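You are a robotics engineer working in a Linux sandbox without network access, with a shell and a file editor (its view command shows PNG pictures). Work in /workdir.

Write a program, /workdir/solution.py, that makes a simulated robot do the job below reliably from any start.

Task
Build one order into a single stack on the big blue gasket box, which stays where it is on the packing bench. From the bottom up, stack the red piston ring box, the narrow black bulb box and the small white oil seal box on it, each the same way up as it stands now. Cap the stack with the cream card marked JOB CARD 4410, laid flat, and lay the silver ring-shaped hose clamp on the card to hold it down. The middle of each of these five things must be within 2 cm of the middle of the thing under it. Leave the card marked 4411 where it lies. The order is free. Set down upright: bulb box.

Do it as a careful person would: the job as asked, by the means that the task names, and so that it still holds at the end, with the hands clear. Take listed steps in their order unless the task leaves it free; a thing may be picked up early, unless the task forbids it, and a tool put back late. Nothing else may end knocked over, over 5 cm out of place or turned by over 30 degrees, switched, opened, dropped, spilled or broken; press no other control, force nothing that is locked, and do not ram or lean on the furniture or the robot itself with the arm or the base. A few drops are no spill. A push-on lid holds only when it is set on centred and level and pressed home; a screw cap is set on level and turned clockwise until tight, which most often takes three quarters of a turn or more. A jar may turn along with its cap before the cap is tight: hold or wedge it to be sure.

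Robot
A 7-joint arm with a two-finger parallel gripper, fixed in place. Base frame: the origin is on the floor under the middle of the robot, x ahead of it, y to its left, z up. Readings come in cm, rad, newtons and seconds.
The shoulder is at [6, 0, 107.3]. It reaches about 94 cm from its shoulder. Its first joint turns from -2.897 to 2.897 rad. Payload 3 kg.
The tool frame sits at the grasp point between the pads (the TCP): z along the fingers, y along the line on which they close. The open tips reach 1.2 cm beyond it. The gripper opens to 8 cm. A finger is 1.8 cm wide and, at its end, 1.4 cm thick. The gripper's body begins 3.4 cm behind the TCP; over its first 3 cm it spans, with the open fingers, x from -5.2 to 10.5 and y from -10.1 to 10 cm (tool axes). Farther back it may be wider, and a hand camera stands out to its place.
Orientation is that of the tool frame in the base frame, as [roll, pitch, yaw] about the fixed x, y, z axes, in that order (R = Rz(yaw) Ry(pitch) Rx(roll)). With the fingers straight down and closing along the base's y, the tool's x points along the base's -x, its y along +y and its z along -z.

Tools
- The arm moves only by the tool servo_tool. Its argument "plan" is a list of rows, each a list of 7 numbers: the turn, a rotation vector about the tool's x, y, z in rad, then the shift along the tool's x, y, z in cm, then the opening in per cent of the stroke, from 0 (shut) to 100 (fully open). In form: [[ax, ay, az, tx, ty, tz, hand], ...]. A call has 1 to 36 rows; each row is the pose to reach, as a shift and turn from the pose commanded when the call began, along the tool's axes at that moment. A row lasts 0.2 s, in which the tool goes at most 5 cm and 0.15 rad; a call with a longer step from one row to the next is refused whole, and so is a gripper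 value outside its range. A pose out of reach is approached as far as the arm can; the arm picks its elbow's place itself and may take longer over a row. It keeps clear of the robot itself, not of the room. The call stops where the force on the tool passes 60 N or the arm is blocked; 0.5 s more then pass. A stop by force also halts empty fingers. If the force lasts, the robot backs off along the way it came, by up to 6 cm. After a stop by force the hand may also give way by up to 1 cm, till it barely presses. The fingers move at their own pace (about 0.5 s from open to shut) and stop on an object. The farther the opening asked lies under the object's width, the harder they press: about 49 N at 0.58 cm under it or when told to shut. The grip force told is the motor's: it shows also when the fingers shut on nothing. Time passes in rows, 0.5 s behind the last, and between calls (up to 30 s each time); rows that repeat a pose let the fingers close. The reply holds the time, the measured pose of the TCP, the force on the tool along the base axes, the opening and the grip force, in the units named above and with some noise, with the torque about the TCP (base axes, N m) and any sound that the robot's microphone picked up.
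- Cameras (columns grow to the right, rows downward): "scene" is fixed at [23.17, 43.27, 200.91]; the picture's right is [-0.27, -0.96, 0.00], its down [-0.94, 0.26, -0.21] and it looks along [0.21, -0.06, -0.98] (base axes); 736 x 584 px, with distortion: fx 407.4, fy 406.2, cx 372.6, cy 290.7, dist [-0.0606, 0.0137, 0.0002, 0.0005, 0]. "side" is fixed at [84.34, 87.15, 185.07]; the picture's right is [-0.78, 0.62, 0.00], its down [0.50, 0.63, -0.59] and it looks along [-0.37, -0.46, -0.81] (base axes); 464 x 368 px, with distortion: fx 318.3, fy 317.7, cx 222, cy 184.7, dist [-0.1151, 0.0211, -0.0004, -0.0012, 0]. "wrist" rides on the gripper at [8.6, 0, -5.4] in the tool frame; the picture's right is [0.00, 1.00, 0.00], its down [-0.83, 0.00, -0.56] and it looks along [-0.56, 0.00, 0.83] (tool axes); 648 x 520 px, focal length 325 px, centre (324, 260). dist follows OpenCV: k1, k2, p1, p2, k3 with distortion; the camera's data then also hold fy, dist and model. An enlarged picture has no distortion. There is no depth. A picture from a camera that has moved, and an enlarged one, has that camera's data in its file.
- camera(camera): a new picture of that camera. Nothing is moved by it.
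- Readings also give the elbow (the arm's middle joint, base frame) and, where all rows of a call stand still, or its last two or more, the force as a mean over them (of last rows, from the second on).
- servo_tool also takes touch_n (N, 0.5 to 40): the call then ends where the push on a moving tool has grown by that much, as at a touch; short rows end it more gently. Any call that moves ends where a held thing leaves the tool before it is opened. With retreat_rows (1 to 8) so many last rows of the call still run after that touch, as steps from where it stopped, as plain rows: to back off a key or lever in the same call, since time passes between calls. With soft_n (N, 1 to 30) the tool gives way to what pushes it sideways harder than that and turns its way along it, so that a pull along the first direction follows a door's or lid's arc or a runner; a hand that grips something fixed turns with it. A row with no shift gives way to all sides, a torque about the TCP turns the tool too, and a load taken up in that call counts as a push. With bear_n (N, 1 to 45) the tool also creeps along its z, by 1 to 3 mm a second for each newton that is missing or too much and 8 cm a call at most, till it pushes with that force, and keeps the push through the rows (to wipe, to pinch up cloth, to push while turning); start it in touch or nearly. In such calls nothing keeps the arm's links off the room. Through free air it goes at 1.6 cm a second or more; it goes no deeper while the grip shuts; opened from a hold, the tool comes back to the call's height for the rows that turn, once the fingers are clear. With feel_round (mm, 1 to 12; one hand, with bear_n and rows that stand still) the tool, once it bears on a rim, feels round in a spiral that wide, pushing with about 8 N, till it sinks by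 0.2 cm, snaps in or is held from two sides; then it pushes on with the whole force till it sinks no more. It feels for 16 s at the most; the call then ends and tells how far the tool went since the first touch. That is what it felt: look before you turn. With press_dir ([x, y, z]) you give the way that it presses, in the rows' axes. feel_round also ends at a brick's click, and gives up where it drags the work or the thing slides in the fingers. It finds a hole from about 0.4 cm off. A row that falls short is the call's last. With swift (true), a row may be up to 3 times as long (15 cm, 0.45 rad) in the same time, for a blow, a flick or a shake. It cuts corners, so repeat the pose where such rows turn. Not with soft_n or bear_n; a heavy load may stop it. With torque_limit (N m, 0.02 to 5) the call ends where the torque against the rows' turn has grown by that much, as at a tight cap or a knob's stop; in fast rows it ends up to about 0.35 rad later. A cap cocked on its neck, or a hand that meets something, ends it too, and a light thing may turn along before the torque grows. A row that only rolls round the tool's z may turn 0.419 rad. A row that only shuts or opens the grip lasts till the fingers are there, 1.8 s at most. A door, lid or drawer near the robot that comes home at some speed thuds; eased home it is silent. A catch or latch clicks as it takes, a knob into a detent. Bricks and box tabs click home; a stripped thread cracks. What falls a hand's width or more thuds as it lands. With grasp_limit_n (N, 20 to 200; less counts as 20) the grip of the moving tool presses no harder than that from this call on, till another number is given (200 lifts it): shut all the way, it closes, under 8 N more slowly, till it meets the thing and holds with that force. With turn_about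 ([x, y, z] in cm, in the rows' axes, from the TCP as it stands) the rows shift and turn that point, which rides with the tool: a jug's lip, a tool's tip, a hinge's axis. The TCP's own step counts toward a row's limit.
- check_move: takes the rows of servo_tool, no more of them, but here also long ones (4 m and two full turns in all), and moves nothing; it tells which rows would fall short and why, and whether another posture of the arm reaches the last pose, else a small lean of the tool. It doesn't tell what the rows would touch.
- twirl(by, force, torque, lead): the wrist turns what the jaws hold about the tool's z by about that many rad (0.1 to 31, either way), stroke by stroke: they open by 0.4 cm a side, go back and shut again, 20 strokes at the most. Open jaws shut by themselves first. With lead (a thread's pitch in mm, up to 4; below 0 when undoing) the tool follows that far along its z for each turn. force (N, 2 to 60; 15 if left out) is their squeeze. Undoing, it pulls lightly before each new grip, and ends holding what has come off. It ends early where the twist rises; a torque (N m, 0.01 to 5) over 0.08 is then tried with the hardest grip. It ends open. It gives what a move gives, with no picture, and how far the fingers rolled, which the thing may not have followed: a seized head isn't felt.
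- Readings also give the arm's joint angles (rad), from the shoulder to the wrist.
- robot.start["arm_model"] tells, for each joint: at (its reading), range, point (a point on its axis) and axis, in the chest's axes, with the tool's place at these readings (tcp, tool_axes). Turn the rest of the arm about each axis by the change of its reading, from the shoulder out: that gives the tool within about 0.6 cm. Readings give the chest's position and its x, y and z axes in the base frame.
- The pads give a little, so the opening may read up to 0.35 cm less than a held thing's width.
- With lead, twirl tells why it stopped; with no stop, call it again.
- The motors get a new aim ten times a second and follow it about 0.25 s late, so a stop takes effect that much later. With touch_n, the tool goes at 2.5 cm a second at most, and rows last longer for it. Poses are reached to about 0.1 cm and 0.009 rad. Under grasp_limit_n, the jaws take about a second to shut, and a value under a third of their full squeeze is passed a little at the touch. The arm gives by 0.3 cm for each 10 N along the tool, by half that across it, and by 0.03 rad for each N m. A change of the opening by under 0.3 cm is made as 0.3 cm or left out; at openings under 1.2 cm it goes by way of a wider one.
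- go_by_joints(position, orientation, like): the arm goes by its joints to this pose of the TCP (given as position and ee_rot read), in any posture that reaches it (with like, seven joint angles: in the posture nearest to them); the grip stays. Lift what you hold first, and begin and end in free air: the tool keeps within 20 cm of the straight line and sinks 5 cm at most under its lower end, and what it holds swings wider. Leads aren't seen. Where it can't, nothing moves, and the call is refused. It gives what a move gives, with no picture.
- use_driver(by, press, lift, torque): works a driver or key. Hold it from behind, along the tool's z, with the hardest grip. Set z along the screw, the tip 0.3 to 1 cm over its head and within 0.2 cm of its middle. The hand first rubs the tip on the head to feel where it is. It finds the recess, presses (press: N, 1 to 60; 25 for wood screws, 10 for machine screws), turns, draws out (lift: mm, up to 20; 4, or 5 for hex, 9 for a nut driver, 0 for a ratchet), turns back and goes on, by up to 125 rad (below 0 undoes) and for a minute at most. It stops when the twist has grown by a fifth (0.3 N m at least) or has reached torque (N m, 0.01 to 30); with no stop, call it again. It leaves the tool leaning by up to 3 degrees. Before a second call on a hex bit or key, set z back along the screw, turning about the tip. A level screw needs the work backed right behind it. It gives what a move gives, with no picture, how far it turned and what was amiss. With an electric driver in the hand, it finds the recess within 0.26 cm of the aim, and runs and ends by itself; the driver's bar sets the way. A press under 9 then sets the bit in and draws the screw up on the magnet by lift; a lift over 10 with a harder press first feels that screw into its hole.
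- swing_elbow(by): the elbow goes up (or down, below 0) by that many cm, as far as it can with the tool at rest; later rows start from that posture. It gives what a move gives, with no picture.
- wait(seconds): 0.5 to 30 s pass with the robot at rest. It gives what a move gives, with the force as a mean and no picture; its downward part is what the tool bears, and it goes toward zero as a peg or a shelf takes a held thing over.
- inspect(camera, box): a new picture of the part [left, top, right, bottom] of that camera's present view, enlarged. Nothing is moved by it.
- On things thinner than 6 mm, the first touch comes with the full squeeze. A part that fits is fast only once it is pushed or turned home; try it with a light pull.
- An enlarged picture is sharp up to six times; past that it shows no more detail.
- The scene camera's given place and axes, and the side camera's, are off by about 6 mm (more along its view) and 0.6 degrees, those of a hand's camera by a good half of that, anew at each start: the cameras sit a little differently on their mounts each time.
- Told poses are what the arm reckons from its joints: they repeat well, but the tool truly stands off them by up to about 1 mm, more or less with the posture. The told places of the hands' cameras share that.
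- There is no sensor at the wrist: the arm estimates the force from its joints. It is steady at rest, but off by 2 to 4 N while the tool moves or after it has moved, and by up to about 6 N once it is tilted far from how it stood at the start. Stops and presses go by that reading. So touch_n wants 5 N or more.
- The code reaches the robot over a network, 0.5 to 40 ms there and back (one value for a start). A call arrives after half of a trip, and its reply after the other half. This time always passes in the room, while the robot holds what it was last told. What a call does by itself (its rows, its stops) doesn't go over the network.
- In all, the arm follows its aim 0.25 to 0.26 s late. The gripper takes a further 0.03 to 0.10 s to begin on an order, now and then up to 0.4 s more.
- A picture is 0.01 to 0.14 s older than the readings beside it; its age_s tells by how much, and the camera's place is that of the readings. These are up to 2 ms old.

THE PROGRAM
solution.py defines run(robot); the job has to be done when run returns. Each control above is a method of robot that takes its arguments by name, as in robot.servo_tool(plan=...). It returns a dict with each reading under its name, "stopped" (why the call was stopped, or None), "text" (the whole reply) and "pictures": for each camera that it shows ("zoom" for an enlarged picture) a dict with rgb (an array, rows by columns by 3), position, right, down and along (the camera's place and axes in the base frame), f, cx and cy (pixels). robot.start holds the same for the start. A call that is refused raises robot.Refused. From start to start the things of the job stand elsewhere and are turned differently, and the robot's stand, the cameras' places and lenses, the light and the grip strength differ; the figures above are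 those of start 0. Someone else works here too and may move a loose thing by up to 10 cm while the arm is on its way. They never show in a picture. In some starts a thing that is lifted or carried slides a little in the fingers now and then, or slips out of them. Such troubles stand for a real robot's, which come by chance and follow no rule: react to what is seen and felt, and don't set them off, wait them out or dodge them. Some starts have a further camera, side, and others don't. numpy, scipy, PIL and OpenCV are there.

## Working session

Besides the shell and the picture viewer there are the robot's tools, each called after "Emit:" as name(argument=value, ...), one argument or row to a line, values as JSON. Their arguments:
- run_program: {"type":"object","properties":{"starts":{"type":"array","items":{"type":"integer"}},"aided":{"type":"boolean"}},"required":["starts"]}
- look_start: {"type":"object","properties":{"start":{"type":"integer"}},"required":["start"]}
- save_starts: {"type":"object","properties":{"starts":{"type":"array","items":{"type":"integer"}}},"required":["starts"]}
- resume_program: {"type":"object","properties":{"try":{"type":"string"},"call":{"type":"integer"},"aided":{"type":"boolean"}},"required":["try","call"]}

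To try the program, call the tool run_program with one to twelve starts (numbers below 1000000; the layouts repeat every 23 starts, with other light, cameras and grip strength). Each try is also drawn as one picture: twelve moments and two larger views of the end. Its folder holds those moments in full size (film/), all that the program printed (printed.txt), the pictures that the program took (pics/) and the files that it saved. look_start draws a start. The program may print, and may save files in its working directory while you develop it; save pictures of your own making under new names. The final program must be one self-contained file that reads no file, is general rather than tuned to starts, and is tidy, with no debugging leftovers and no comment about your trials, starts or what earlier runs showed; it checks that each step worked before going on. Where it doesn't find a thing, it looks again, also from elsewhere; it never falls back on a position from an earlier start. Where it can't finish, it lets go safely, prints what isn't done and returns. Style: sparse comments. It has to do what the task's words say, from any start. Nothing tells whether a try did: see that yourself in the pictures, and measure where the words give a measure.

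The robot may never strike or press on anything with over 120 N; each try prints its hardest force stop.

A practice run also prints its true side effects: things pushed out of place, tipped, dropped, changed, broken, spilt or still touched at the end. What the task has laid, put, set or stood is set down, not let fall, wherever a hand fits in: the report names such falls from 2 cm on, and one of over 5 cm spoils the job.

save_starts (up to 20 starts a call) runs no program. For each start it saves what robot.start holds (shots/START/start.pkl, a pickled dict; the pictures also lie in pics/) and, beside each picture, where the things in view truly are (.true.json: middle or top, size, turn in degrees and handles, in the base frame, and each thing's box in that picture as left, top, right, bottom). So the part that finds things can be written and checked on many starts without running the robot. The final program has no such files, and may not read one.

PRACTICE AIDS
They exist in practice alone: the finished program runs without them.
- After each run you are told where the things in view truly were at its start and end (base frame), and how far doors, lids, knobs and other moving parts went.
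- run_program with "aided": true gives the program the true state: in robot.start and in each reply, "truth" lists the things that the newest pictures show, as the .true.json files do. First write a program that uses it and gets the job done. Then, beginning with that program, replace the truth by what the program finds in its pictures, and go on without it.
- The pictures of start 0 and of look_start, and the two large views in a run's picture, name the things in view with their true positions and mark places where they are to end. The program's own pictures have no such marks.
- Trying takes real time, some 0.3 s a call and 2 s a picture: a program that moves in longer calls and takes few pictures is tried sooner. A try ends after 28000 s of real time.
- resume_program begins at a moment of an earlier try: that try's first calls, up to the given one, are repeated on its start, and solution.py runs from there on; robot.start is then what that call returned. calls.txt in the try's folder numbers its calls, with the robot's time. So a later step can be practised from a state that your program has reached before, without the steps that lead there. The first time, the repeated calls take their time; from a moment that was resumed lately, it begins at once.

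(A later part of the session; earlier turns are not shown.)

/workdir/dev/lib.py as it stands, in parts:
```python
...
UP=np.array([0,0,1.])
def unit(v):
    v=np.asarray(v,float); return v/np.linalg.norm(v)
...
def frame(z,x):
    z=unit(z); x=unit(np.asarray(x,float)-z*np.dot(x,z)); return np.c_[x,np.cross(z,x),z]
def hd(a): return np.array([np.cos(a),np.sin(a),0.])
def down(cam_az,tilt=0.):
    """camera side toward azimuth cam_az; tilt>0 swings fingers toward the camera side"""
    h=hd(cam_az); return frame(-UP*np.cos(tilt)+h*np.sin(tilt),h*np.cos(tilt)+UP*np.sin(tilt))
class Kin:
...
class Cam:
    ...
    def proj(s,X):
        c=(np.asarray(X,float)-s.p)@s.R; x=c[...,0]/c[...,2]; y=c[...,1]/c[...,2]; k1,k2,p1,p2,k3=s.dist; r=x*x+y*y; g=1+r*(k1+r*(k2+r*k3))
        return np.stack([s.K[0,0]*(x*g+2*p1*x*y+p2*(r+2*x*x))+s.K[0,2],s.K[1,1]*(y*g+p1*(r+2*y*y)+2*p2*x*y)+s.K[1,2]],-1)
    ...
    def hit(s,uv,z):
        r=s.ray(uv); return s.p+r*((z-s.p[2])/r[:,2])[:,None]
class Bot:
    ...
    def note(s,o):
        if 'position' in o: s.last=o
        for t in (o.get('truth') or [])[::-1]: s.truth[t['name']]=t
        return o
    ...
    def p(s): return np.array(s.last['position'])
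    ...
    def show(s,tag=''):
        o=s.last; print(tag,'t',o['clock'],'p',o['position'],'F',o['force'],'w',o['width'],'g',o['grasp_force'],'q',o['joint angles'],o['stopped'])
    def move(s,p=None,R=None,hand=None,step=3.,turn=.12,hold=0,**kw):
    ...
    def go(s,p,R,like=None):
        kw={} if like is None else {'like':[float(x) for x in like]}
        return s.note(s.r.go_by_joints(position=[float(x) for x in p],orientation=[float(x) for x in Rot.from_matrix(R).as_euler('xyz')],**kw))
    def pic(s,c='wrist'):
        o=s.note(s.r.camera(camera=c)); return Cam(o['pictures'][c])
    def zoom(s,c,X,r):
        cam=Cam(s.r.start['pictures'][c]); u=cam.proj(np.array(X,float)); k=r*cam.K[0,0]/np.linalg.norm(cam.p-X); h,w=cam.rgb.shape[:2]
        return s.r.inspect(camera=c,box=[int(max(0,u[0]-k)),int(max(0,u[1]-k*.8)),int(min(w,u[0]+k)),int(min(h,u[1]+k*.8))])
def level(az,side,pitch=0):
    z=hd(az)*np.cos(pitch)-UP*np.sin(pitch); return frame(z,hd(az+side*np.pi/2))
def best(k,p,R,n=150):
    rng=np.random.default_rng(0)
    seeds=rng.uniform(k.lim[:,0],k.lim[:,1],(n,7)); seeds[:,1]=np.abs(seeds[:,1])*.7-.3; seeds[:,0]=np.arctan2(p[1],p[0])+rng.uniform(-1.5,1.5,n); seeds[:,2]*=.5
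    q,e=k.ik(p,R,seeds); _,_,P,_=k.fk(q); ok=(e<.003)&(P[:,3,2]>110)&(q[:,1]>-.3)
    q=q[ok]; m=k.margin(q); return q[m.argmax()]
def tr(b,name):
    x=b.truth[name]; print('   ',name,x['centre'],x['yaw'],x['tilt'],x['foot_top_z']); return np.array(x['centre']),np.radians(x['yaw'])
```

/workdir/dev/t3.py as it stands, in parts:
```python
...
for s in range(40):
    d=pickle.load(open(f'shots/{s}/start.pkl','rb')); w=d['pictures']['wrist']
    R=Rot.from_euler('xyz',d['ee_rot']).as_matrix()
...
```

Emit:
run_program(
  starts=[4],
  aided=true,
)

```text
start 4: the program ran to its end; ended at 48 s after 38 calls; force stops 0; side effects: none; picture: runs/004_start4/film.png
truly, at the start (base frame, cm): piston ring box middle [75.3, 4.9, 90.1], turned 91.0 degrees; gasket set box middle [68.0, 26.4, 90.4], turned 132.0 degrees; bulb box middle [38.5, 50.0, 92.6], turned -33.0 degrees; oil seal box middle [49.7, 44.0, 90.1], turned 61.0 degrees; job card middle [33.7, 61.4, 88.7], turned -48.0 degrees; hose clamp middle [24.7, 51.0, 89.2], turned 10.0 degrees
truly, at the end (base frame, cm): piston ring box middle [67.1, 24.1, 93.6], turned 75.0 degrees; gasket set box middle [66.9, 22.7, 90.4], turned 133.0 degrees; bulb box middle [38.5, 50.0, 92.6], turned -33.0 degrees; oil seal box middle [49.7, 44.0, 90.1], turned 61.0 degrees; job card middle [33.7, 61.4, 88.7], turned -48.0 degrees; hose clamp middle [24.7, 51.0, 89.2], turned 10.0 degrees; shipping box middle [72.2, 52.0, 95.1], turned -48.0 degrees; packing bench top centre drawer middle [70.0, 33.6, 76.2], slid to 0.0 (shut 0.0, open 40.0); label printer print button middle [104.5, 15.6, 98.4], slid to -0.0 (shut 0.0, open 0.6)
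truly, parts that move: label printer print button slides from 0 (shut) to 6 (open) mm: -0 at the start, -0 to -0 on the way, -0 at the end; label printer lid turns from 0 (shut) to 95 (open) degrees: -0 at the start, -0 to -0 on the way, -0 at the end; packing bench top centre drawer slides from 0 (shut) to 400 (open) mm: 0 at the start, 0 to 0 on the way, 0 at the end; packing bench middle centre drawer slides from 0 (shut) to 400 (open) mm: 0 at the start, 0 to 0 on the way, 0 at the end; packing bench bottom centre drawer slides from 0 (shut) to 400 (open) mm: 0 at the start, 0 to 0 on the way, 0 at the end
, 1.511, 1.342, -1.131] None
at t 20.1 p [67.6, -4.2, 90.19] F [-0.3, -3.3, 4.1] w 8.0 g 0.0 q [-0.81, 0.67, 0.468, 2.054, 1.63, 1.223, -1.134] None
grip t 25.5 p [67.59, -4.2, 90.16] F [-0.1, -3.3, 3.9] w 2.98 g 19.7 q [-0.81, 0.672, 0.466, 2.053, 1.63, 1.223, -1.14] None
 t 26.5 p [67.59, -4.2, 90.16] F [-0.3, -3.3, 3.7] w 2.98 g 20.3 q [-0.81, 0.672, 0.466, 2.053, 1.63, 1.223, -1.14] None
lift t 28.6 p [67.63, -4.23, 102.13] F [1.1, -3.2, 1.7] w 2.98 g 19.3 q [-0.874, 0.387, 0.543, 2.138, 1.676, 1.248, -0.948] None
 t 29.7 p [67.63, -4.25, 102.11] F [0.9, -3.3, 1.7] w 2.98 g 20.0 q [-0.876, 0.389, 0.543, 2.138, 1.676, 1.248, -0.948] None
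    piston ring box [69.9, -1.3, 102.1] 56.0 0 [100.6, 103.6]
    gasket set box [68.0, 26.4, 90.4] 132.0 0 [88.6, 92.1]
over t 33.2 p [67.24, 24.23, 102.04] F [-0.2, -3.6, 2.3] w 2.98 g 19.5 q [-0.442, 0.354, 0.728, 2.051, 1.461, 0.703, -0.635] None
    piston ring box [68.4, 27.4, 100.5] 74.0 24 [97.0, 104.0]
touch t 38.5 p [67.21, 24.16, 96.98] F [1.0, -2.9, 1.2] w 2.98 g 20.6 q [-0.421, 0.464, 0.707, 2.04, 1.496, 0.672, -0.763] stopped in row 23: the force on the tool changed by as much as was asked; the commanded pose now lies on the row's line, as far along as the tool got
[67.22716176 24.19953816 97.01714935]
    piston ring box [68.4, 27.4, 95.5] 74.0 23 [92.1, 98.9]
45 t 39.5 p [67.2, 24.17, 96.98] F [0.8, -2.7, 1.7] w 3.6 g 0.3 q [-0.419, 0.464, 0.705, 2.039, 1.487, 0.672, -0.747] None
    piston ring box [68.4, 27.5, 95.4] 74.0 21 [92.1, 98.6]
60 t 40.5 p [67.2, 24.17, 96.97] F [0.7, -2.8, 1.4] w 4.8 g 0.0 q [-0.419, 0.464, 0.705, 2.039, 1.487, 0.672, -0.747] None
    piston ring box [68.4, 27.4, 95.1] 74.0 17 [92.1, 98.0]
75 t 41.4 p [67.21, 24.17, 96.95] F [0.7, -2.6, 1.5] w 5.98 g 0.2 q [-0.419, 0.464, 0.705, 2.039, 1.489, 0.672, -0.747] None
    piston ring box [68.3, 27.3, 94.8] 74.0 14 [92.1, 97.4]
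90 t 42.2 p [67.24, 24.23, 97.21] F [-0.4, -2.8, 5.2] w 7.16 g 0.0 q [-0.419, 0.461, 0.707, 2.039, 1.487, 0.674, -0.747] None
    piston ring box [68.3, 27.3, 94.6] 74.0 12 [92.1, 97.1]
100 t 43.5 p [67.27, 24.25, 97.55] F [-0.2, -1.5, 9.8] w 7.94 g 0.1 q [-0.419, 0.454, 0.707, 2.037, 1.485, 0.674, -0.74] None
    piston ring box [68.3, 27.2, 94.6] 74.0 12 [92.1, 97.1]
out t 46.1 p [65.91, 20.42, 97.52] F [2.2, -1.2, 14.7] w 7.9 g 0.1 q [-0.487, 0.389, 0.689, 2.112, 1.48, 0.752, -0.763] None
    piston ring box [67.0, 23.4, 94.6] 74.0 12 [92.1, 97.1]
    gasket set box [66.9, 22.8, 90.4] 133.0 0 [88.6, 92.1]
```

```bash
cd /workdir; head -22 runs/004_start4/printed.txt | cut -c1-300 | grep -v chest; ls runs/004_start4/pics/*.png | xargs -n1 basename | tr '\n' ' '; cat > dev/mont.py <<'EOF'
import sys,cv2,numpy as np,glob
# mont.py dir cols width name...
d,cols,w=sys.argv[1],int(sys.argv[2]),int(sys.argv[3]); ims=[]
for n in sys.argv[4:]:
    for f in sorted(glob.glob(f'{d}/{n}*.png')):
        im=cv2.resize(cv2.imread(f),(w,w*4//5),interpolation=cv2.INTER_AREA); cv2.putText(im,f.split('/')[-1][:-4],(4,14),0,.45,(0,255,255),1); ims.append(im)
while len(ims)%cols: ims.append(ims[0]*0)
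cv2.imwrite('/workdir/v/a.png',np.vstack([np.hstack(ims[i:i+cols]) for i in range(0,len(ims),cols)]))
EOF
python3 dev/mont.py runs/004_start4/pics 4 400 '0[0-9][1-9]' 0[1-9]0
```

```text
    job card [33.7, 61.4, 88.7] -48.0 0 [88.6, 88.7]
    piston ring box [75.3, 4.9, 90.1] 91.0 0 [88.6, 91.6]
above t 3.2 p [75.39, 4.86, 108.65] F [0.2, 0.2, 1.2] w 4.0 g 0.1 q [0.099, 0.464, -0.037, 1.384, 0.016, 1.293, -1.33] None
 t 4.8 p [75.18, 4.92, 94.11] F [-1.8, -0.1, 0.8] w 4.0 g 0.1 q [0.091, 0.572, -0.023, 1.59, 0.014, 0.976, -1.325] None
touch t 6.9 p [75.32, 4.91, 92.86] F [0.2, 0.8, 1.6] w 4.0 g 0.1 q [0.089, 0.593, -0.021, 1.588, 0.012, 0.958, -1.325] stopped in row 8: the force on the tool changed by as much as was asked; the commanded pose now lies on the row's line, as far along as the tool got
rest t 8.0 p [75.2, 4.92, 92.88] F [0.0, 0.2, 0.8] w 4.0 g 0.1 q [0.089, 0.59, -0.021, 1.595, 0.012, 0.955, -1.325] None
drag t 10.7 p [69.17, -0.8, 92.88] F [1.3, 1.3, 7.5] w 4.0 g 0.2 q [0.12, 0.414, -0.143, 1.89, 0.082, 0.84, -0.796] None
clock: 10.7
position: [69.17, -0.8, 92.88]
ee_rot: [-3.142, 0.005, -2.412]
force: [1.3, 1.3, 7.5]
ft_torque: [-0.14, 0.05, -0.01]
width: 4.0
grasp_force: 0.2
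joint angles: [0.12, 0.414, -0.143, 1.89, 0.082, 0.84, -0.796]
elbow: [26.18, 1.2, 132.89]
joints allow a turn about the tool's z of: [3.316, -3.491]
    piston ring box [69.8, -1.2, 90.1] 56.0 0 [88.6, 91.7]
n 2.5399522416694182 yaw 14.000000000000007
[-1.01995115  0.27550991  0.51080703  2.20047994  1.57168061  1.3964409
000_scene.png 000_side.png 000_wrist.png 009_scene.png 014_wrist.png 016_wrist.png 022_wrist.png 023_zoom.png 026_wrist.png 029_scene.png 030_zoom.png 032_wrist.png 034_wrist.png 036_wrist.png 038_wrist.png 040_wrist.png 042_zoom.png 044_wrist.png 
```

View /workdir/v/a.png

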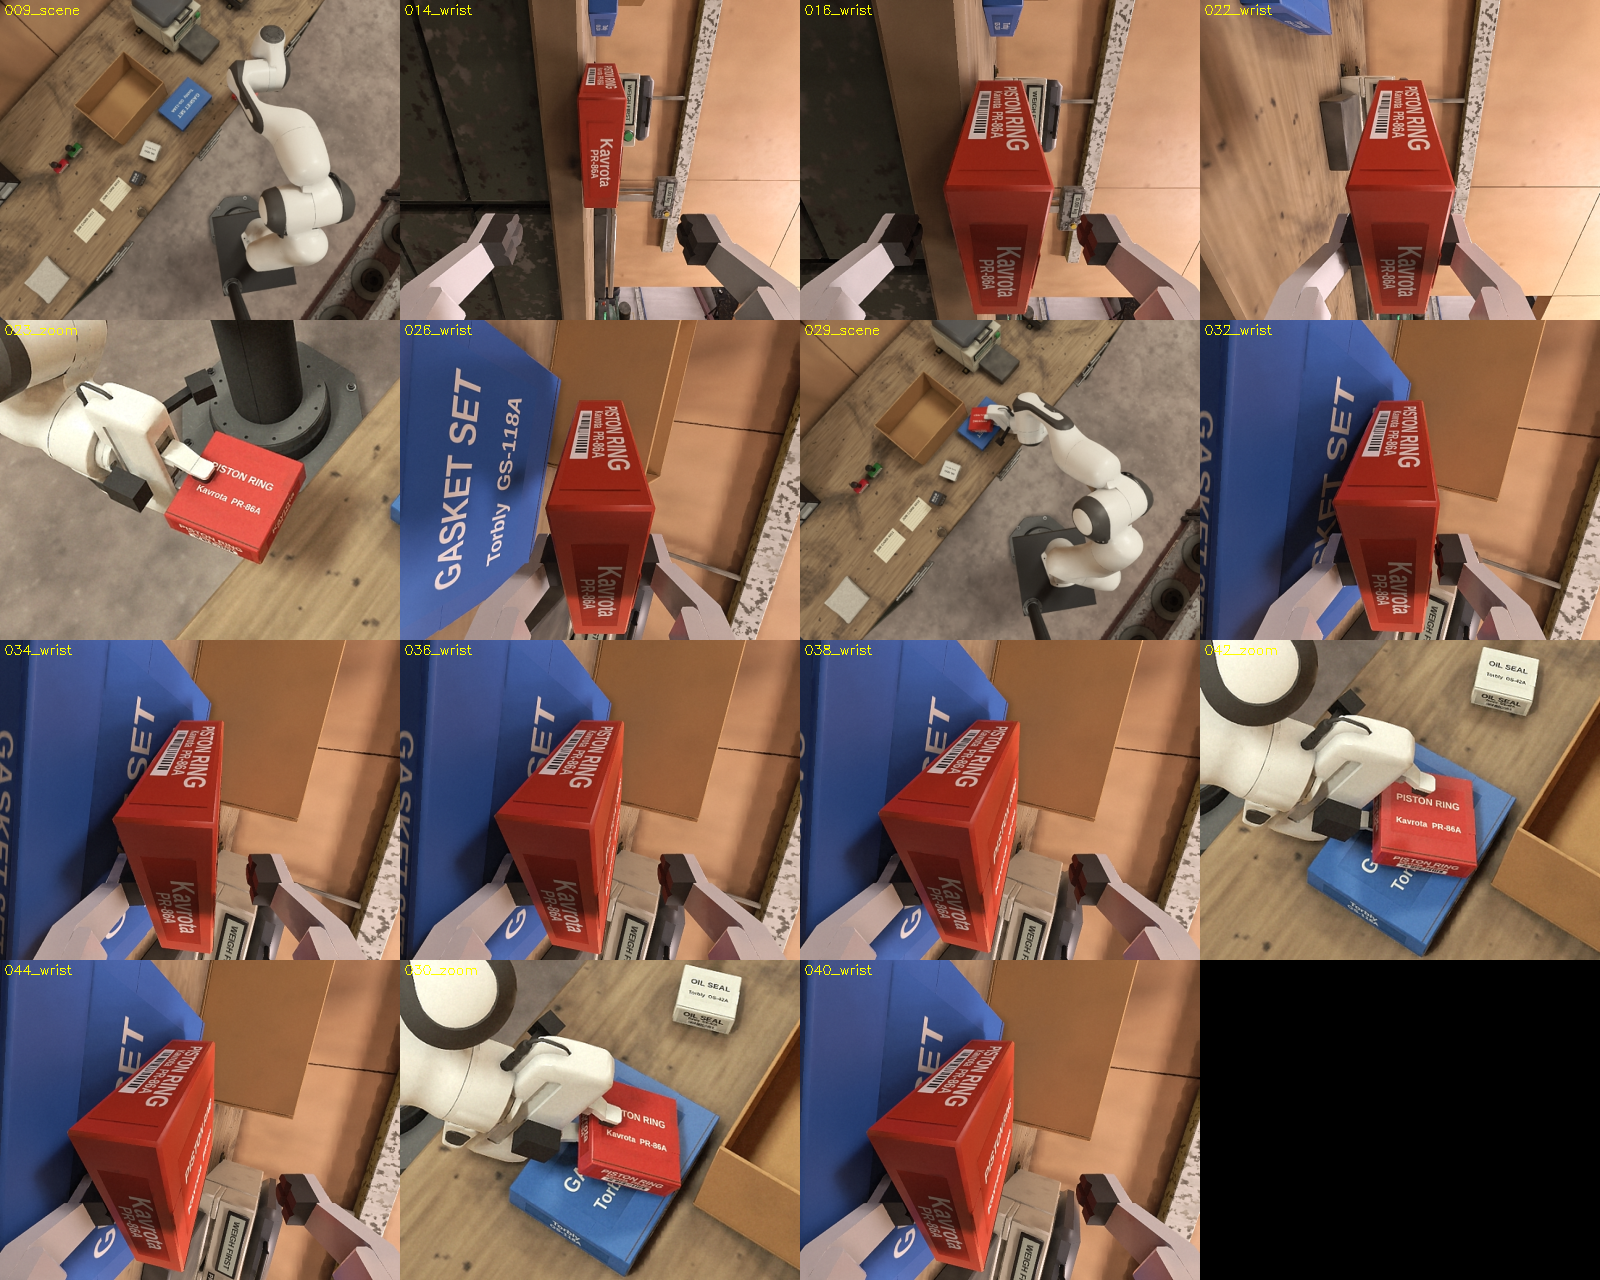

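```bash
cd /workdir
cat > solution.py <<'EOF'
import sys, os
sys.path.insert(0,'/workdir/dev')
from lib import *
def run(robot):
    b=Bot(robot); k=Kin(robot.start)
    T=b.truth; z=T['gasket set box']['foot_top_z'][0]
    c,y=tr(b,'job card'); a=y+np.pi/2; n=hd(a); t=hd(a+np.pi/2); e=c@n-17.6
    C='job card'
    da=-.3
    b.move(np.r_[c[:2],z+20],down(a+np.pi),hand=70); b.show('above'); b.pic()
    b.move(np.r_[c[:2],z+2.5]); b.show()
    b.move(np.r_[c[:2],z],touch_n=6,step=.25); b.show('touch')
    g=c+n*(e+9-c@n); g[2]=b.p[2]
    b.move(g,down(a+np.pi),step=1,turn=.06,bear_n=8); b.show('drag'); b.pic(); tr(b,C)
    b.move(None,down(a+np.pi+np.pi/2+da),step=1,turn=.08,bear_n=8); b.show('turn'); b.pic(); tr(b,C)
    b.move(b.p+UP*1);  b.move(hand=0,hold=3)
    c,y=tr(b,C); b.move(np.r_[c[:2],z+2.5]+hd(a+da)*1.5)
    b.move(b.p-UP*2.5,touch_n=6,step=.25); b.show('touch')
    b.move(b.p-hd(a+da)*((c@n-e-2.3)/np.cos(da)),step=1,turn=.06,bear_n=8); b.show('drag'); b.pic(); tr(b,C)
    b.move(b.p+UP*12,hand=100); b.pic(); c,y=tr(b,C); print('n',c@n-e,'yaw',np.degrees(y-a))
    b.move(b.p-n*12+UP*5)
    R=level(a+da,1); g=c-hd(a+da)*5.5
    q=best(k,g-hd(a+da)*8+UP*15,R); print(q)
    b.go(g-hd(a+da)*8+UP*15,R,q); b.show('level')
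    b.move(g-hd(a+da)*8,R,hand=40); b.show(); b.pic()
    b.move(g,R,step=1); b.show('at'); b.pic()
    b.move(hand=0,hold=6,grasp_limit_n=25); b.show('grip'); b.note(robot.wait(seconds=.5)); b.show()
    b.move(g+UP*12,step=1.5); b.show('lift');b.note(robot.wait(seconds=.5)); b.show(); b.pic(); tr(b,C); b.zoom('side',b.p,20); b.zoom('scene',b.p,25)
    b.move(g+UP*22,step=2); b.pic(); tr(b,C)
    B,_=tr(b,'bulb box'); B[2]+=4
    az=a-1.0; R=level(az,1)
    g=B-hd(az)*5.5
    b.move(g+UP*14,R,step=2); b.show('over')
    b.move(g+UP*3,R,step=2); b.show('over'); b.pic(); tr(b,C)
    b.move(g+UP*.2,R,step=.5); b.show('on'); b.pic(); tr(b,C)
    b.move(hand=30,hold=3); b.show('open'); b.pic(); tr(b,C)
    b.move(b.p-hd(az)*5,step=.6); b.show('out'); b.pic(); tr(b,C);tr(b,'bulb box')
EOF
```

```text
(no output)
```

Emit:
run_program(
  starts=[22],
  aided=true,
)

```text
start 22: the program ran to its end; ended at 51 s after 40 calls; force stops 0; side effects: none; picture: runs/005_start22/film.png
truly, at the start (base frame, cm): piston ring box middle [81.1, 22.1, 89.2], turned -122.0 degrees; gasket set box middle [67.5, 32.5, 89.4], turned -122.0 degrees; bulb box middle [38.6, 42.5, 91.7], turned -83.0 degrees; oil seal box middle [55.4, 47.0, 89.2], turned -59.0 degrees; job card middle [31.4, 66.5, 87.7], turned -41.0 degrees; hose clamp middle [38.5, 70.3, 88.3], turned -52.0 degrees
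truly, at the end (base frame, cm): piston ring box middle [81.1, 22.1, 89.2], turned -122.0 degrees; gasket set box middle [67.5, 32.5, 89.4], turned -122.0 degrees; bulb box middle [38.6, 42.5, 91.7], turned -83.0 degrees; oil seal box middle [55.4, 47.0, 89.2], turned -59.0 degrees; job card middle [38.5, 42.6, 95.7], turned -52.0 degrees; hose clamp middle [38.5, 70.3, 88.3], turned -52.0 degrees; job card middle [18.5, 77.7, 87.7], turned -41.0 degrees
truly, parts that move: packing bench top left drawer slides from 0 (shut) to 400 (open) mm: 0 at the start, 0 to 0 on the way, 0 at the end; packing bench middle left drawer slides from 0 (shut) to 400 (open) mm: 0 at the start, 0 to 0 on the way, 0 at the end; packing bench top centre drawer slides from 0 (shut) to 400 (open) mm: 0 at the start, 0 to 0 on the way, 0 at the end
0.2] w 0.0 g 26.2 q [0.529, 0.73, 0.826, 1.77, -0.644, 0.942, -0.492] stopped in row 7: the force on the tool changed by as much as was asked; the commanded pose now lies on the row's line, as far along as the tool got
drag t 22.3 p [20.5, 57.82, 89.01] F [3.0, 2.1, 9.3] w 0.0 g 26.0 q [0.485, 0.592, 0.887, 2.012, -0.625, 0.831, -0.389] None
    job card [19.3, 57.2, 87.7] -12.0 0 [87.7, 87.7]
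    job card [19.3, 57.2, 87.7] -12.0 0 [87.7, 87.7]
n 2.64288665314308 yaw -61.0
[ 1.96254416  0.06393578 -0.03005274  2.51569059 -1.73416164  1.4665937
 -2.12402882]
level t 28.8 p [7.83, 50.12, 102.69] F [1.2, 3.2, -0.8] w 8.0 g 0.0 q [1.892, 0.068, 0.042, 2.513, -1.735, 1.477, -2.122] None
 t 30.3 p [7.8, 50.03, 87.69] F [0.9, 1.9, -1.8] w 3.22 g 0.0 q [1.911, 0.492, 0.033, 2.391, -1.754, 1.538, -1.831] None
at t 32.6 p [14.59, 54.27, 87.7] F [-0.5, 2.3, -1.7] w 3.22 g 0.1 q [1.806, 0.524, -0.052, 2.321, -1.916, 1.44, -1.838] None
grip t 35.4 p [14.58, 54.27, 87.75] F [-0.5, 2.2, 0.4] w 0.06 g 8.8 q [1.808, 0.525, -0.052, 2.321, -1.916, 1.443, -1.838] None
 t 36.4 p [14.58, 54.27, 87.75] F [-0.3, 2.2, 0.3] w 0.05 g 8.2 q [1.808, 0.525, -0.052, 2.321, -1.918, 1.443, -1.838] None
lift t 38.5 p [14.66, 54.3, 99.62] F [1.3, 3.3, -3.5] w 0.04 g 8.6 q [1.78, 0.194, -0.044, 2.428, -1.911, 1.368, -2.054] None
 t 39.5 p [14.65, 54.32, 99.62] F [1.2, 3.4, -3.4] w 0.04 g 8.2 q [1.78, 0.195, -0.044, 2.428, -1.911, 1.37, -2.053] None
    job card [19.3, 57.2, 99.5] -12.0 1 [99.4, 99.6]
    job card [19.3, 57.2, 109.6] -12.0 1 [109.5, 109.7]
    bulb box [38.6, 42.5, 91.7] -83.0 0 [87.7, 95.7]
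over t 44.0 p [33.19, 43.37, 109.64] F [-0.6, 2.4, -2.3] w 0.04 g 8.0 q [1.55, 0.014, -0.124, 2.382, -1.571, 1.564, -2.311] None
over t 45.7 p [33.22, 43.21, 98.59] F [-0.5, 1.7, -1.4] w 0.04 g 8.5 q [1.63, 0.276, -0.209, 2.358, -1.538, 1.529, -2.086] None
    job card [38.7, 42.4, 98.5] -52.0 0 [98.5, 98.6]
on t 47.5 p [33.1, 43.35, 95.96] F [0.9, 1.3, -3.5] w 0.04 g 8.1 q [1.621, 0.339, -0.199, 2.342, -1.536, 1.51, -2.044] None
    job card [38.5, 42.6, 95.9] -52.0 1 [95.8, 96.0]
open t 49.0 p [33.09, 43.35, 95.96] F [1.0, 1.1, -3.3] w 2.44 g 0.1 q [1.621, 0.339, -0.199, 2.342, -1.536, 1.51, -2.044] None
    job card [38.5, 42.6, 95.7] -52.0 0 [95.7, 95.7]
out t 51.3 p [28.12, 44.03, 95.99] F [1.8, 2.6, -2.4] w 2.44 g 0.0 q [1.674, 0.339, -0.131, 2.335, -1.443, 1.581, -2.049] None
    job card [38.5, 42.6, 95.7] -52.0 0 [95.7, 95.7]
    bulb box [38.6, 42.5, 91.7] -83.0 0 [87.7, 95.7]
```

```bash
cd /workdir; head -12 runs/005_start22/printed.txt | cut -c1-150 | grep -v chest; python3 dev/mont.py runs/005_start22/pics 5 340 '0[0-9][1-9]' 0[1-9]0
```

```text
    job card [31.4, 66.5, 87.7] -41.0 0 [87.7, 87.7]
above t 5.1 p [31.34, 66.47, 107.55] F [0.4, -0.6, -0.2] w 5.6 g 0.2 q [0.74, 0.627, 0.672, 1.292, -0.386, 1.354, 0.541] None
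 t 6.8 p [31.39, 66.6, 90.25] F [-0.9, 1.4, 0.2] w 5.6 g 0.2 q [0.742, 0.791, 0.607, 1.484, -0.499, 1.025, 0.613] None
touch t 8.9 p [31.36, 66.54, 89.03] F [-0.7, -0.9, 3.6] w 5.6 g 0.0 q [0.747, 0.805, 0.597, 1.491, -0.504, 1.004, 0.616] stopped in row 8: the force o
drag t 11.2 p [25.82, 60.08, 89.0] F [0.8, 1.8, 6.3] w 5.6 g 0.0 q [0.654, 0.586, 0.653, 1.878, -0.471, 0.834, 0.693] None
    job card [26.1, 60.4, 87.7] -41.0 0 [87.7, 87.7]
turn t 15.1 p [25.75, 60.04, 88.99] F [0.8, -1.1, 11.0] w 5.58 g 0.1 q [0.49, 0.681, 0.85, 1.862, -0.646, 0.899, -0.463] None
    job card [25.7, 61.0, 87.7] -12.0 0 [87.7, 87.7]
    job card [25.7, 61.0, 87.7] -11.0 0 [87.7, 87.7]
touch t 20.2 p [27.03, 61.79, 89.03] F [-0.7, -1.4, 0.2] w 0.0 g 26.2 q [0.529, 0.73, 0.826, 1.77, -0.644, 0.942, -0.492] stopped in row 7: the force 
drag t 22.3 p [20.5, 57.82, 89.01] F [3.0, 2.1, 9.3] w 0.0 g 26.0 q [0.485, 0.592, 0.887, 2.012, -0.625, 0.831, -0.389] None
    job card [19.3, 57.2, 87.7] -12.0 0 [87.7, 87.7]
```

View /workdir/v/a.png

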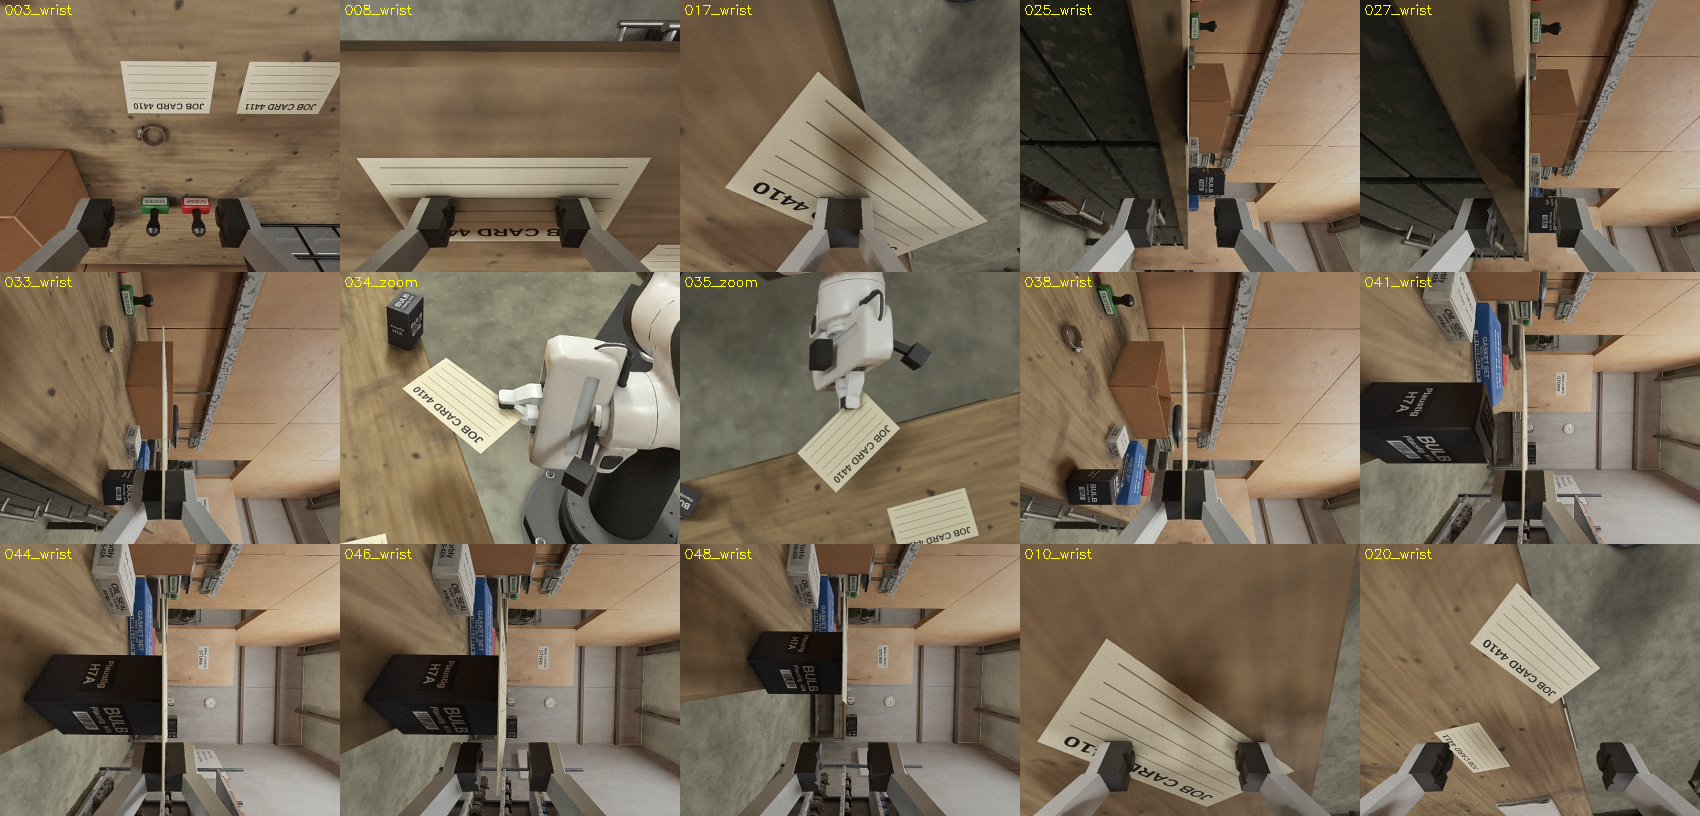

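```bash
cd /workdir
cat > solution.py <<'EOF'
import sys, os
sys.path.insert(0,'/workdir/dev')
from lib import *
def run(robot):
    b=Bot(robot); k=Kin(robot.start)
    sc=Cam(robot.start['pictures']['scene'])
    p=np.array([58,25,112.])
    out=[]
    for side in (1,-1):
        v=unit(sc.p-p); z=unit(np.cross(v,hd(.6+np.pi/2+.8))); z*=np.sign(z@hd(1.4)); 
        R=level(1.4,side)
        b.go(p,R,best(k,p,R)); b.show()
        o=b.zoom('scene',b.p-b.R[:,2]*12,26); out.append((o['pictures']['zoom'],b.p,b.R,b.q))
    R=level(1.4,1); R=frame(R[:,2],UP)
    b.go(p,R,best(k,p,R)); b.show()
    o=b.zoom('scene',b.p-b.R[:,2]*12,26); out.append((o['pictures']['zoom'],b.p,b.R,b.q))
    R=frame(R[:,2],-UP)
    b.go(p,R,best(k,p,R)); b.show()
    o=b.zoom('scene',b.p-b.R[:,2]*12,26); out.append((o['pictures']['zoom'],b.p,b.R,b.q))
    pickle.dump(out,open('hand.pkl','wb'))
EOF
```

```text
(no output)
```

Emit:
run_program(
  starts=[8],
)

```text
start 8: the program ran to its end; ended at 24 s after 8 calls; force stops 0; side effects: none; picture: runs/006_start8/film.png
truly, at the start (base frame, cm): piston ring box middle [75.5, 10.3, 88.6], turned -174.0 degrees; gasket set box middle [61.0, 23.8, 88.8], turned -117.0 degrees; bulb box middle [50.9, 45.4, 91.1], turned 140.0 degrees; oil seal box middle [29.9, 49.6, 88.6], turned 71.0 degrees; job card middle [36.1, 61.1, 87.1], turned -51.0 degrees; hose clamp middle [41.1, 46.4, 87.7], turned 160.0 degrees; shipping box middle [74.0, 49.4, 93.6], turned -51.0 degrees
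truly, at the end (base frame, cm): piston ring box middle [75.5, 10.3, 88.6], turned -174.0 degrees; gasket set box middle [61.0, 23.8, 88.8], turned -117.0 degrees; bulb box middle [50.9, 45.4, 91.1], turned 140.0 degrees; oil seal box middle [29.9, 49.6, 88.6], turned 71.0 degrees; job card middle [36.1, 61.1, 87.1], turned -51.0 degrees; hose clamp middle [41.1, 46.4, 87.7], turned 160.0 degrees; shipping box middle [74.0, 49.4, 93.6], turned -51.0 degrees
truly, parts that move: packing bench top centre drawer slides from 0 (shut) to 400 (open) mm: 0 at the start, 0 to 0 on the way, 0 at the end
 t 3.7 p [58.02, 24.98, 111.98] F [0.4, 2.5, 1.5] w 8.0 g 0.0 q [-1.25, 0.185, 1.433, 2.295, 1.689, 1.192, -0.812] None
 t 11.0 p [57.98, 25.01, 112.02] F [1.2, 5.1, -2.4] w 8.0 g 0.1 q [1.571, 0.995, -1.66, 2.381, 2.447, 2.114, -3.557] None
 t 18.2 p [58.02, 24.96, 112.03] F [-2.6, 4.7, -2.1] w 8.0 g 0.1 q [-1.086, 0.091, 1.241, 2.297, 1.737, 1.279, 0.778] None
 t 23.8 p [58.04, 25.02, 111.99] F [-0.7, 3.1, 0.1] w 8.0 g 0.2 q [1.852, -0.3, -1.637, 2.292, 1.627, 1.093, -2.381] None
```

```bash
cd /workdir; cat > dev/t5.py <<'EOF'
import sys; sys.path.insert(0,'dev')
from lib import *
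out=pickle.load(open('runs/006_start8/hand.pkl','rb')); ims=[]
for d,p,R,q in out:
    c=Cam(d); v=R.T@unit(c.p-p); print(np.round(v,2),np.round(q,2))
    k=np.argmax(np.abs(v[:2])); a=1-k
    S=14
    u,w=np.meshgrid(np.arange(-16,16,1/S),np.arange(-34,4,1/S))
    X=np.zeros(u.shape+(3,)); X[...,a]=u; X[...,2]=w
    uv=c.proj(p+X@R.T).astype(np.float32)
    im=cv2.remap(np.ascontiguousarray(c.rgb[...,::-1]),uv[...,0],uv[...,1],1)
    for g in range(-15,16,5): cv2.line(im,((g+16)*S,0),((g+16)*S,999),(0,255,0),1); cv2.putText(im,'xy'[a]+str(g),((g+16)*S,12),0,.4,(0,255,255))
    for g in range(-30,1,5): cv2.line(im,(0,(g+34)*S),(999,(g+34)*S),(0,255,0),1); cv2.putText(im,str(g),(0,(g+34)*S),0,.4,(0,255,255))
    ims.append(im)
cv2.imwrite('v/a.png',np.hstack(ims))
EOF
python3 dev/t5.py
```

```text
[0.02 0.99 0.13] [-1.25  0.18  1.43  2.3   1.69  1.19 -0.81]
[-0.02 -0.99  0.13] [ 1.57  1.   -1.66  2.38  2.45  2.11 -3.56]
[ 0.99 -0.03  0.13] [-1.09  0.09  1.24  2.3   1.74  1.28  0.78]
[-0.99  0.03  0.13] [ 1.85 -0.3  -1.64  2.29  1.63  1.09 -2.38]
```

View /workdir/v/a.png

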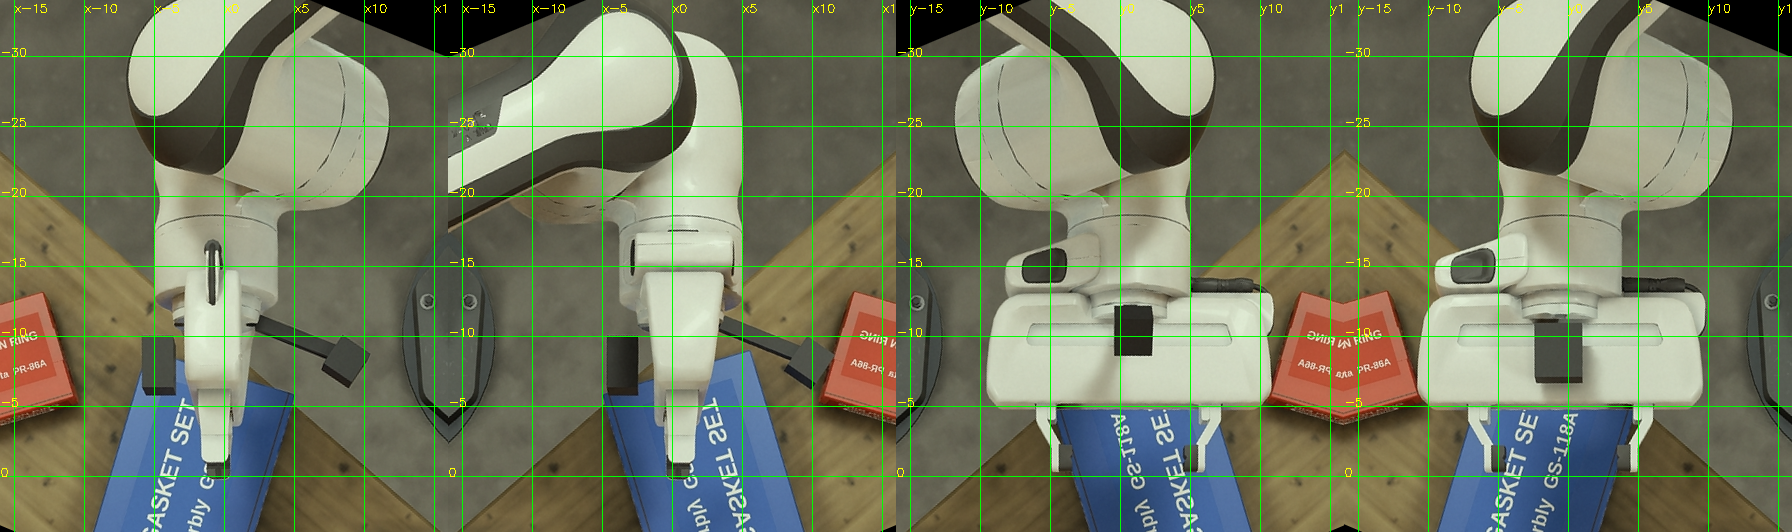

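```bash
cd /workdir
python3 dev/mont.py runs/005_start22/pics 3 648 008 017 025; cat runs/005_start22/pics/008_wrist.json; python3 - <<'EOF'
import sys; sys.path.insert(0,'dev')
from lib import *
a,e,T=pickle.load(open('dev/lay.pkl','rb'))[22]
d=json.load(open('runs/005_start22/pics/008_wrist.json')); c=Cam(d)
print(c.p@hd(a)-e)
for v in (77,100,130): print(c.hit((324,v),87.7)@hd(a)-e)
EOF
```

```text
{"position": [20.27, 53.46, 94.39], "right": [-0.7563, 0.6542, 0.0016], "down": [0.5405, 0.6234, 0.5651], "along": [0.3686, 0.4282, -0.8251], "f": 325.2, "cx": 324.0, "cy": 260.0, "age_s": 0.034}0.4566500812307055
[1.04593309]
[1.42117868]
[1.95351951]
```

View /workdir/v/a.png

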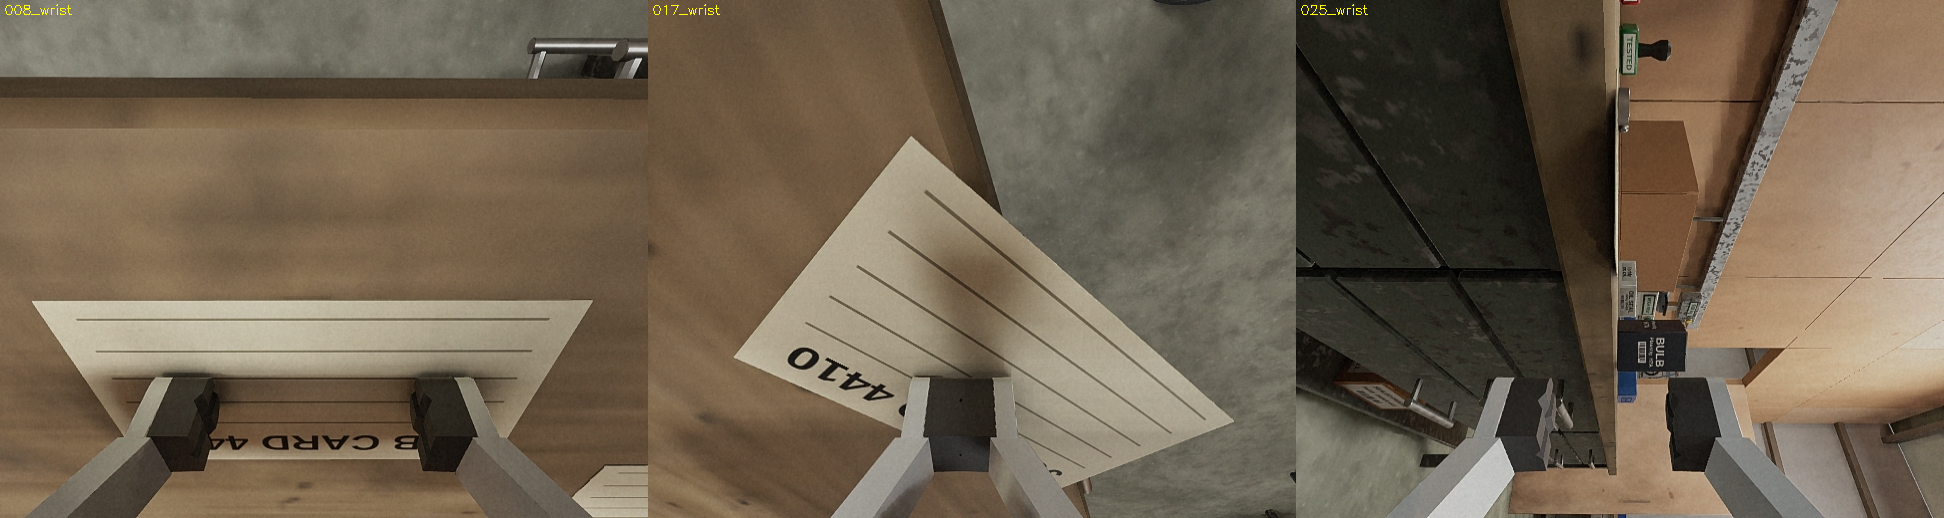

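```bash
cd /workdir; cat > dev/t6.py <<'EOF'
import sys; sys.path.insert(0,'dev')
from lib import *
lay=pickle.load(open('dev/lay.pkl','rb')); ims=[]
for s,cam,h in ((15,'scene',0),(13,'scene',0),(13,'scene',8),(10,'scene',13)):
    a,e,T=lay[s]; n=hd(a); t=hd(a+np.pi/2); t0=np.array(T['job card']['centre'])@t; z=T['job card']['foot_top_z'][0]
    c=Cam(pickle.load(open(f'shots/{s}/start.pkl','rb'))['pictures'][cam]); S=5
    u,w=np.meshgrid(np.arange(40,-140,-1/S),np.arange(65,-10,-1/S))
    uv=c.proj((u+t0)[...,None]*t+(w+e)[...,None]*n+UP*(z+h)).astype(np.float32)
    im=cv2.remap(np.ascontiguousarray(c.rgb[...,::-1]),uv[...,0],uv[...,1],1)
    for g in range(-130,41,10): cv2.line(im,((40-g)*S,0),((40-g)*S,999),(0,255,0),1); cv2.putText(im,str(g),((40-g)*S,12),0,.4,(0,255,255))
    for g in range(0,61,10): cv2.line(im,(0,(65-g)*S),(999,(65-g)*S),(0,255,0),1); cv2.putText(im,str(g),(0,(65-g)*S),0,.4,(0,255,255))
    ims.append(im)
cv2.imwrite('v/a.png',np.vstack([np.hstack(ims[:2]),np.hstack(ims[2:])]))
EOF
python3 dev/t6.py
```

```text
(no output)
```

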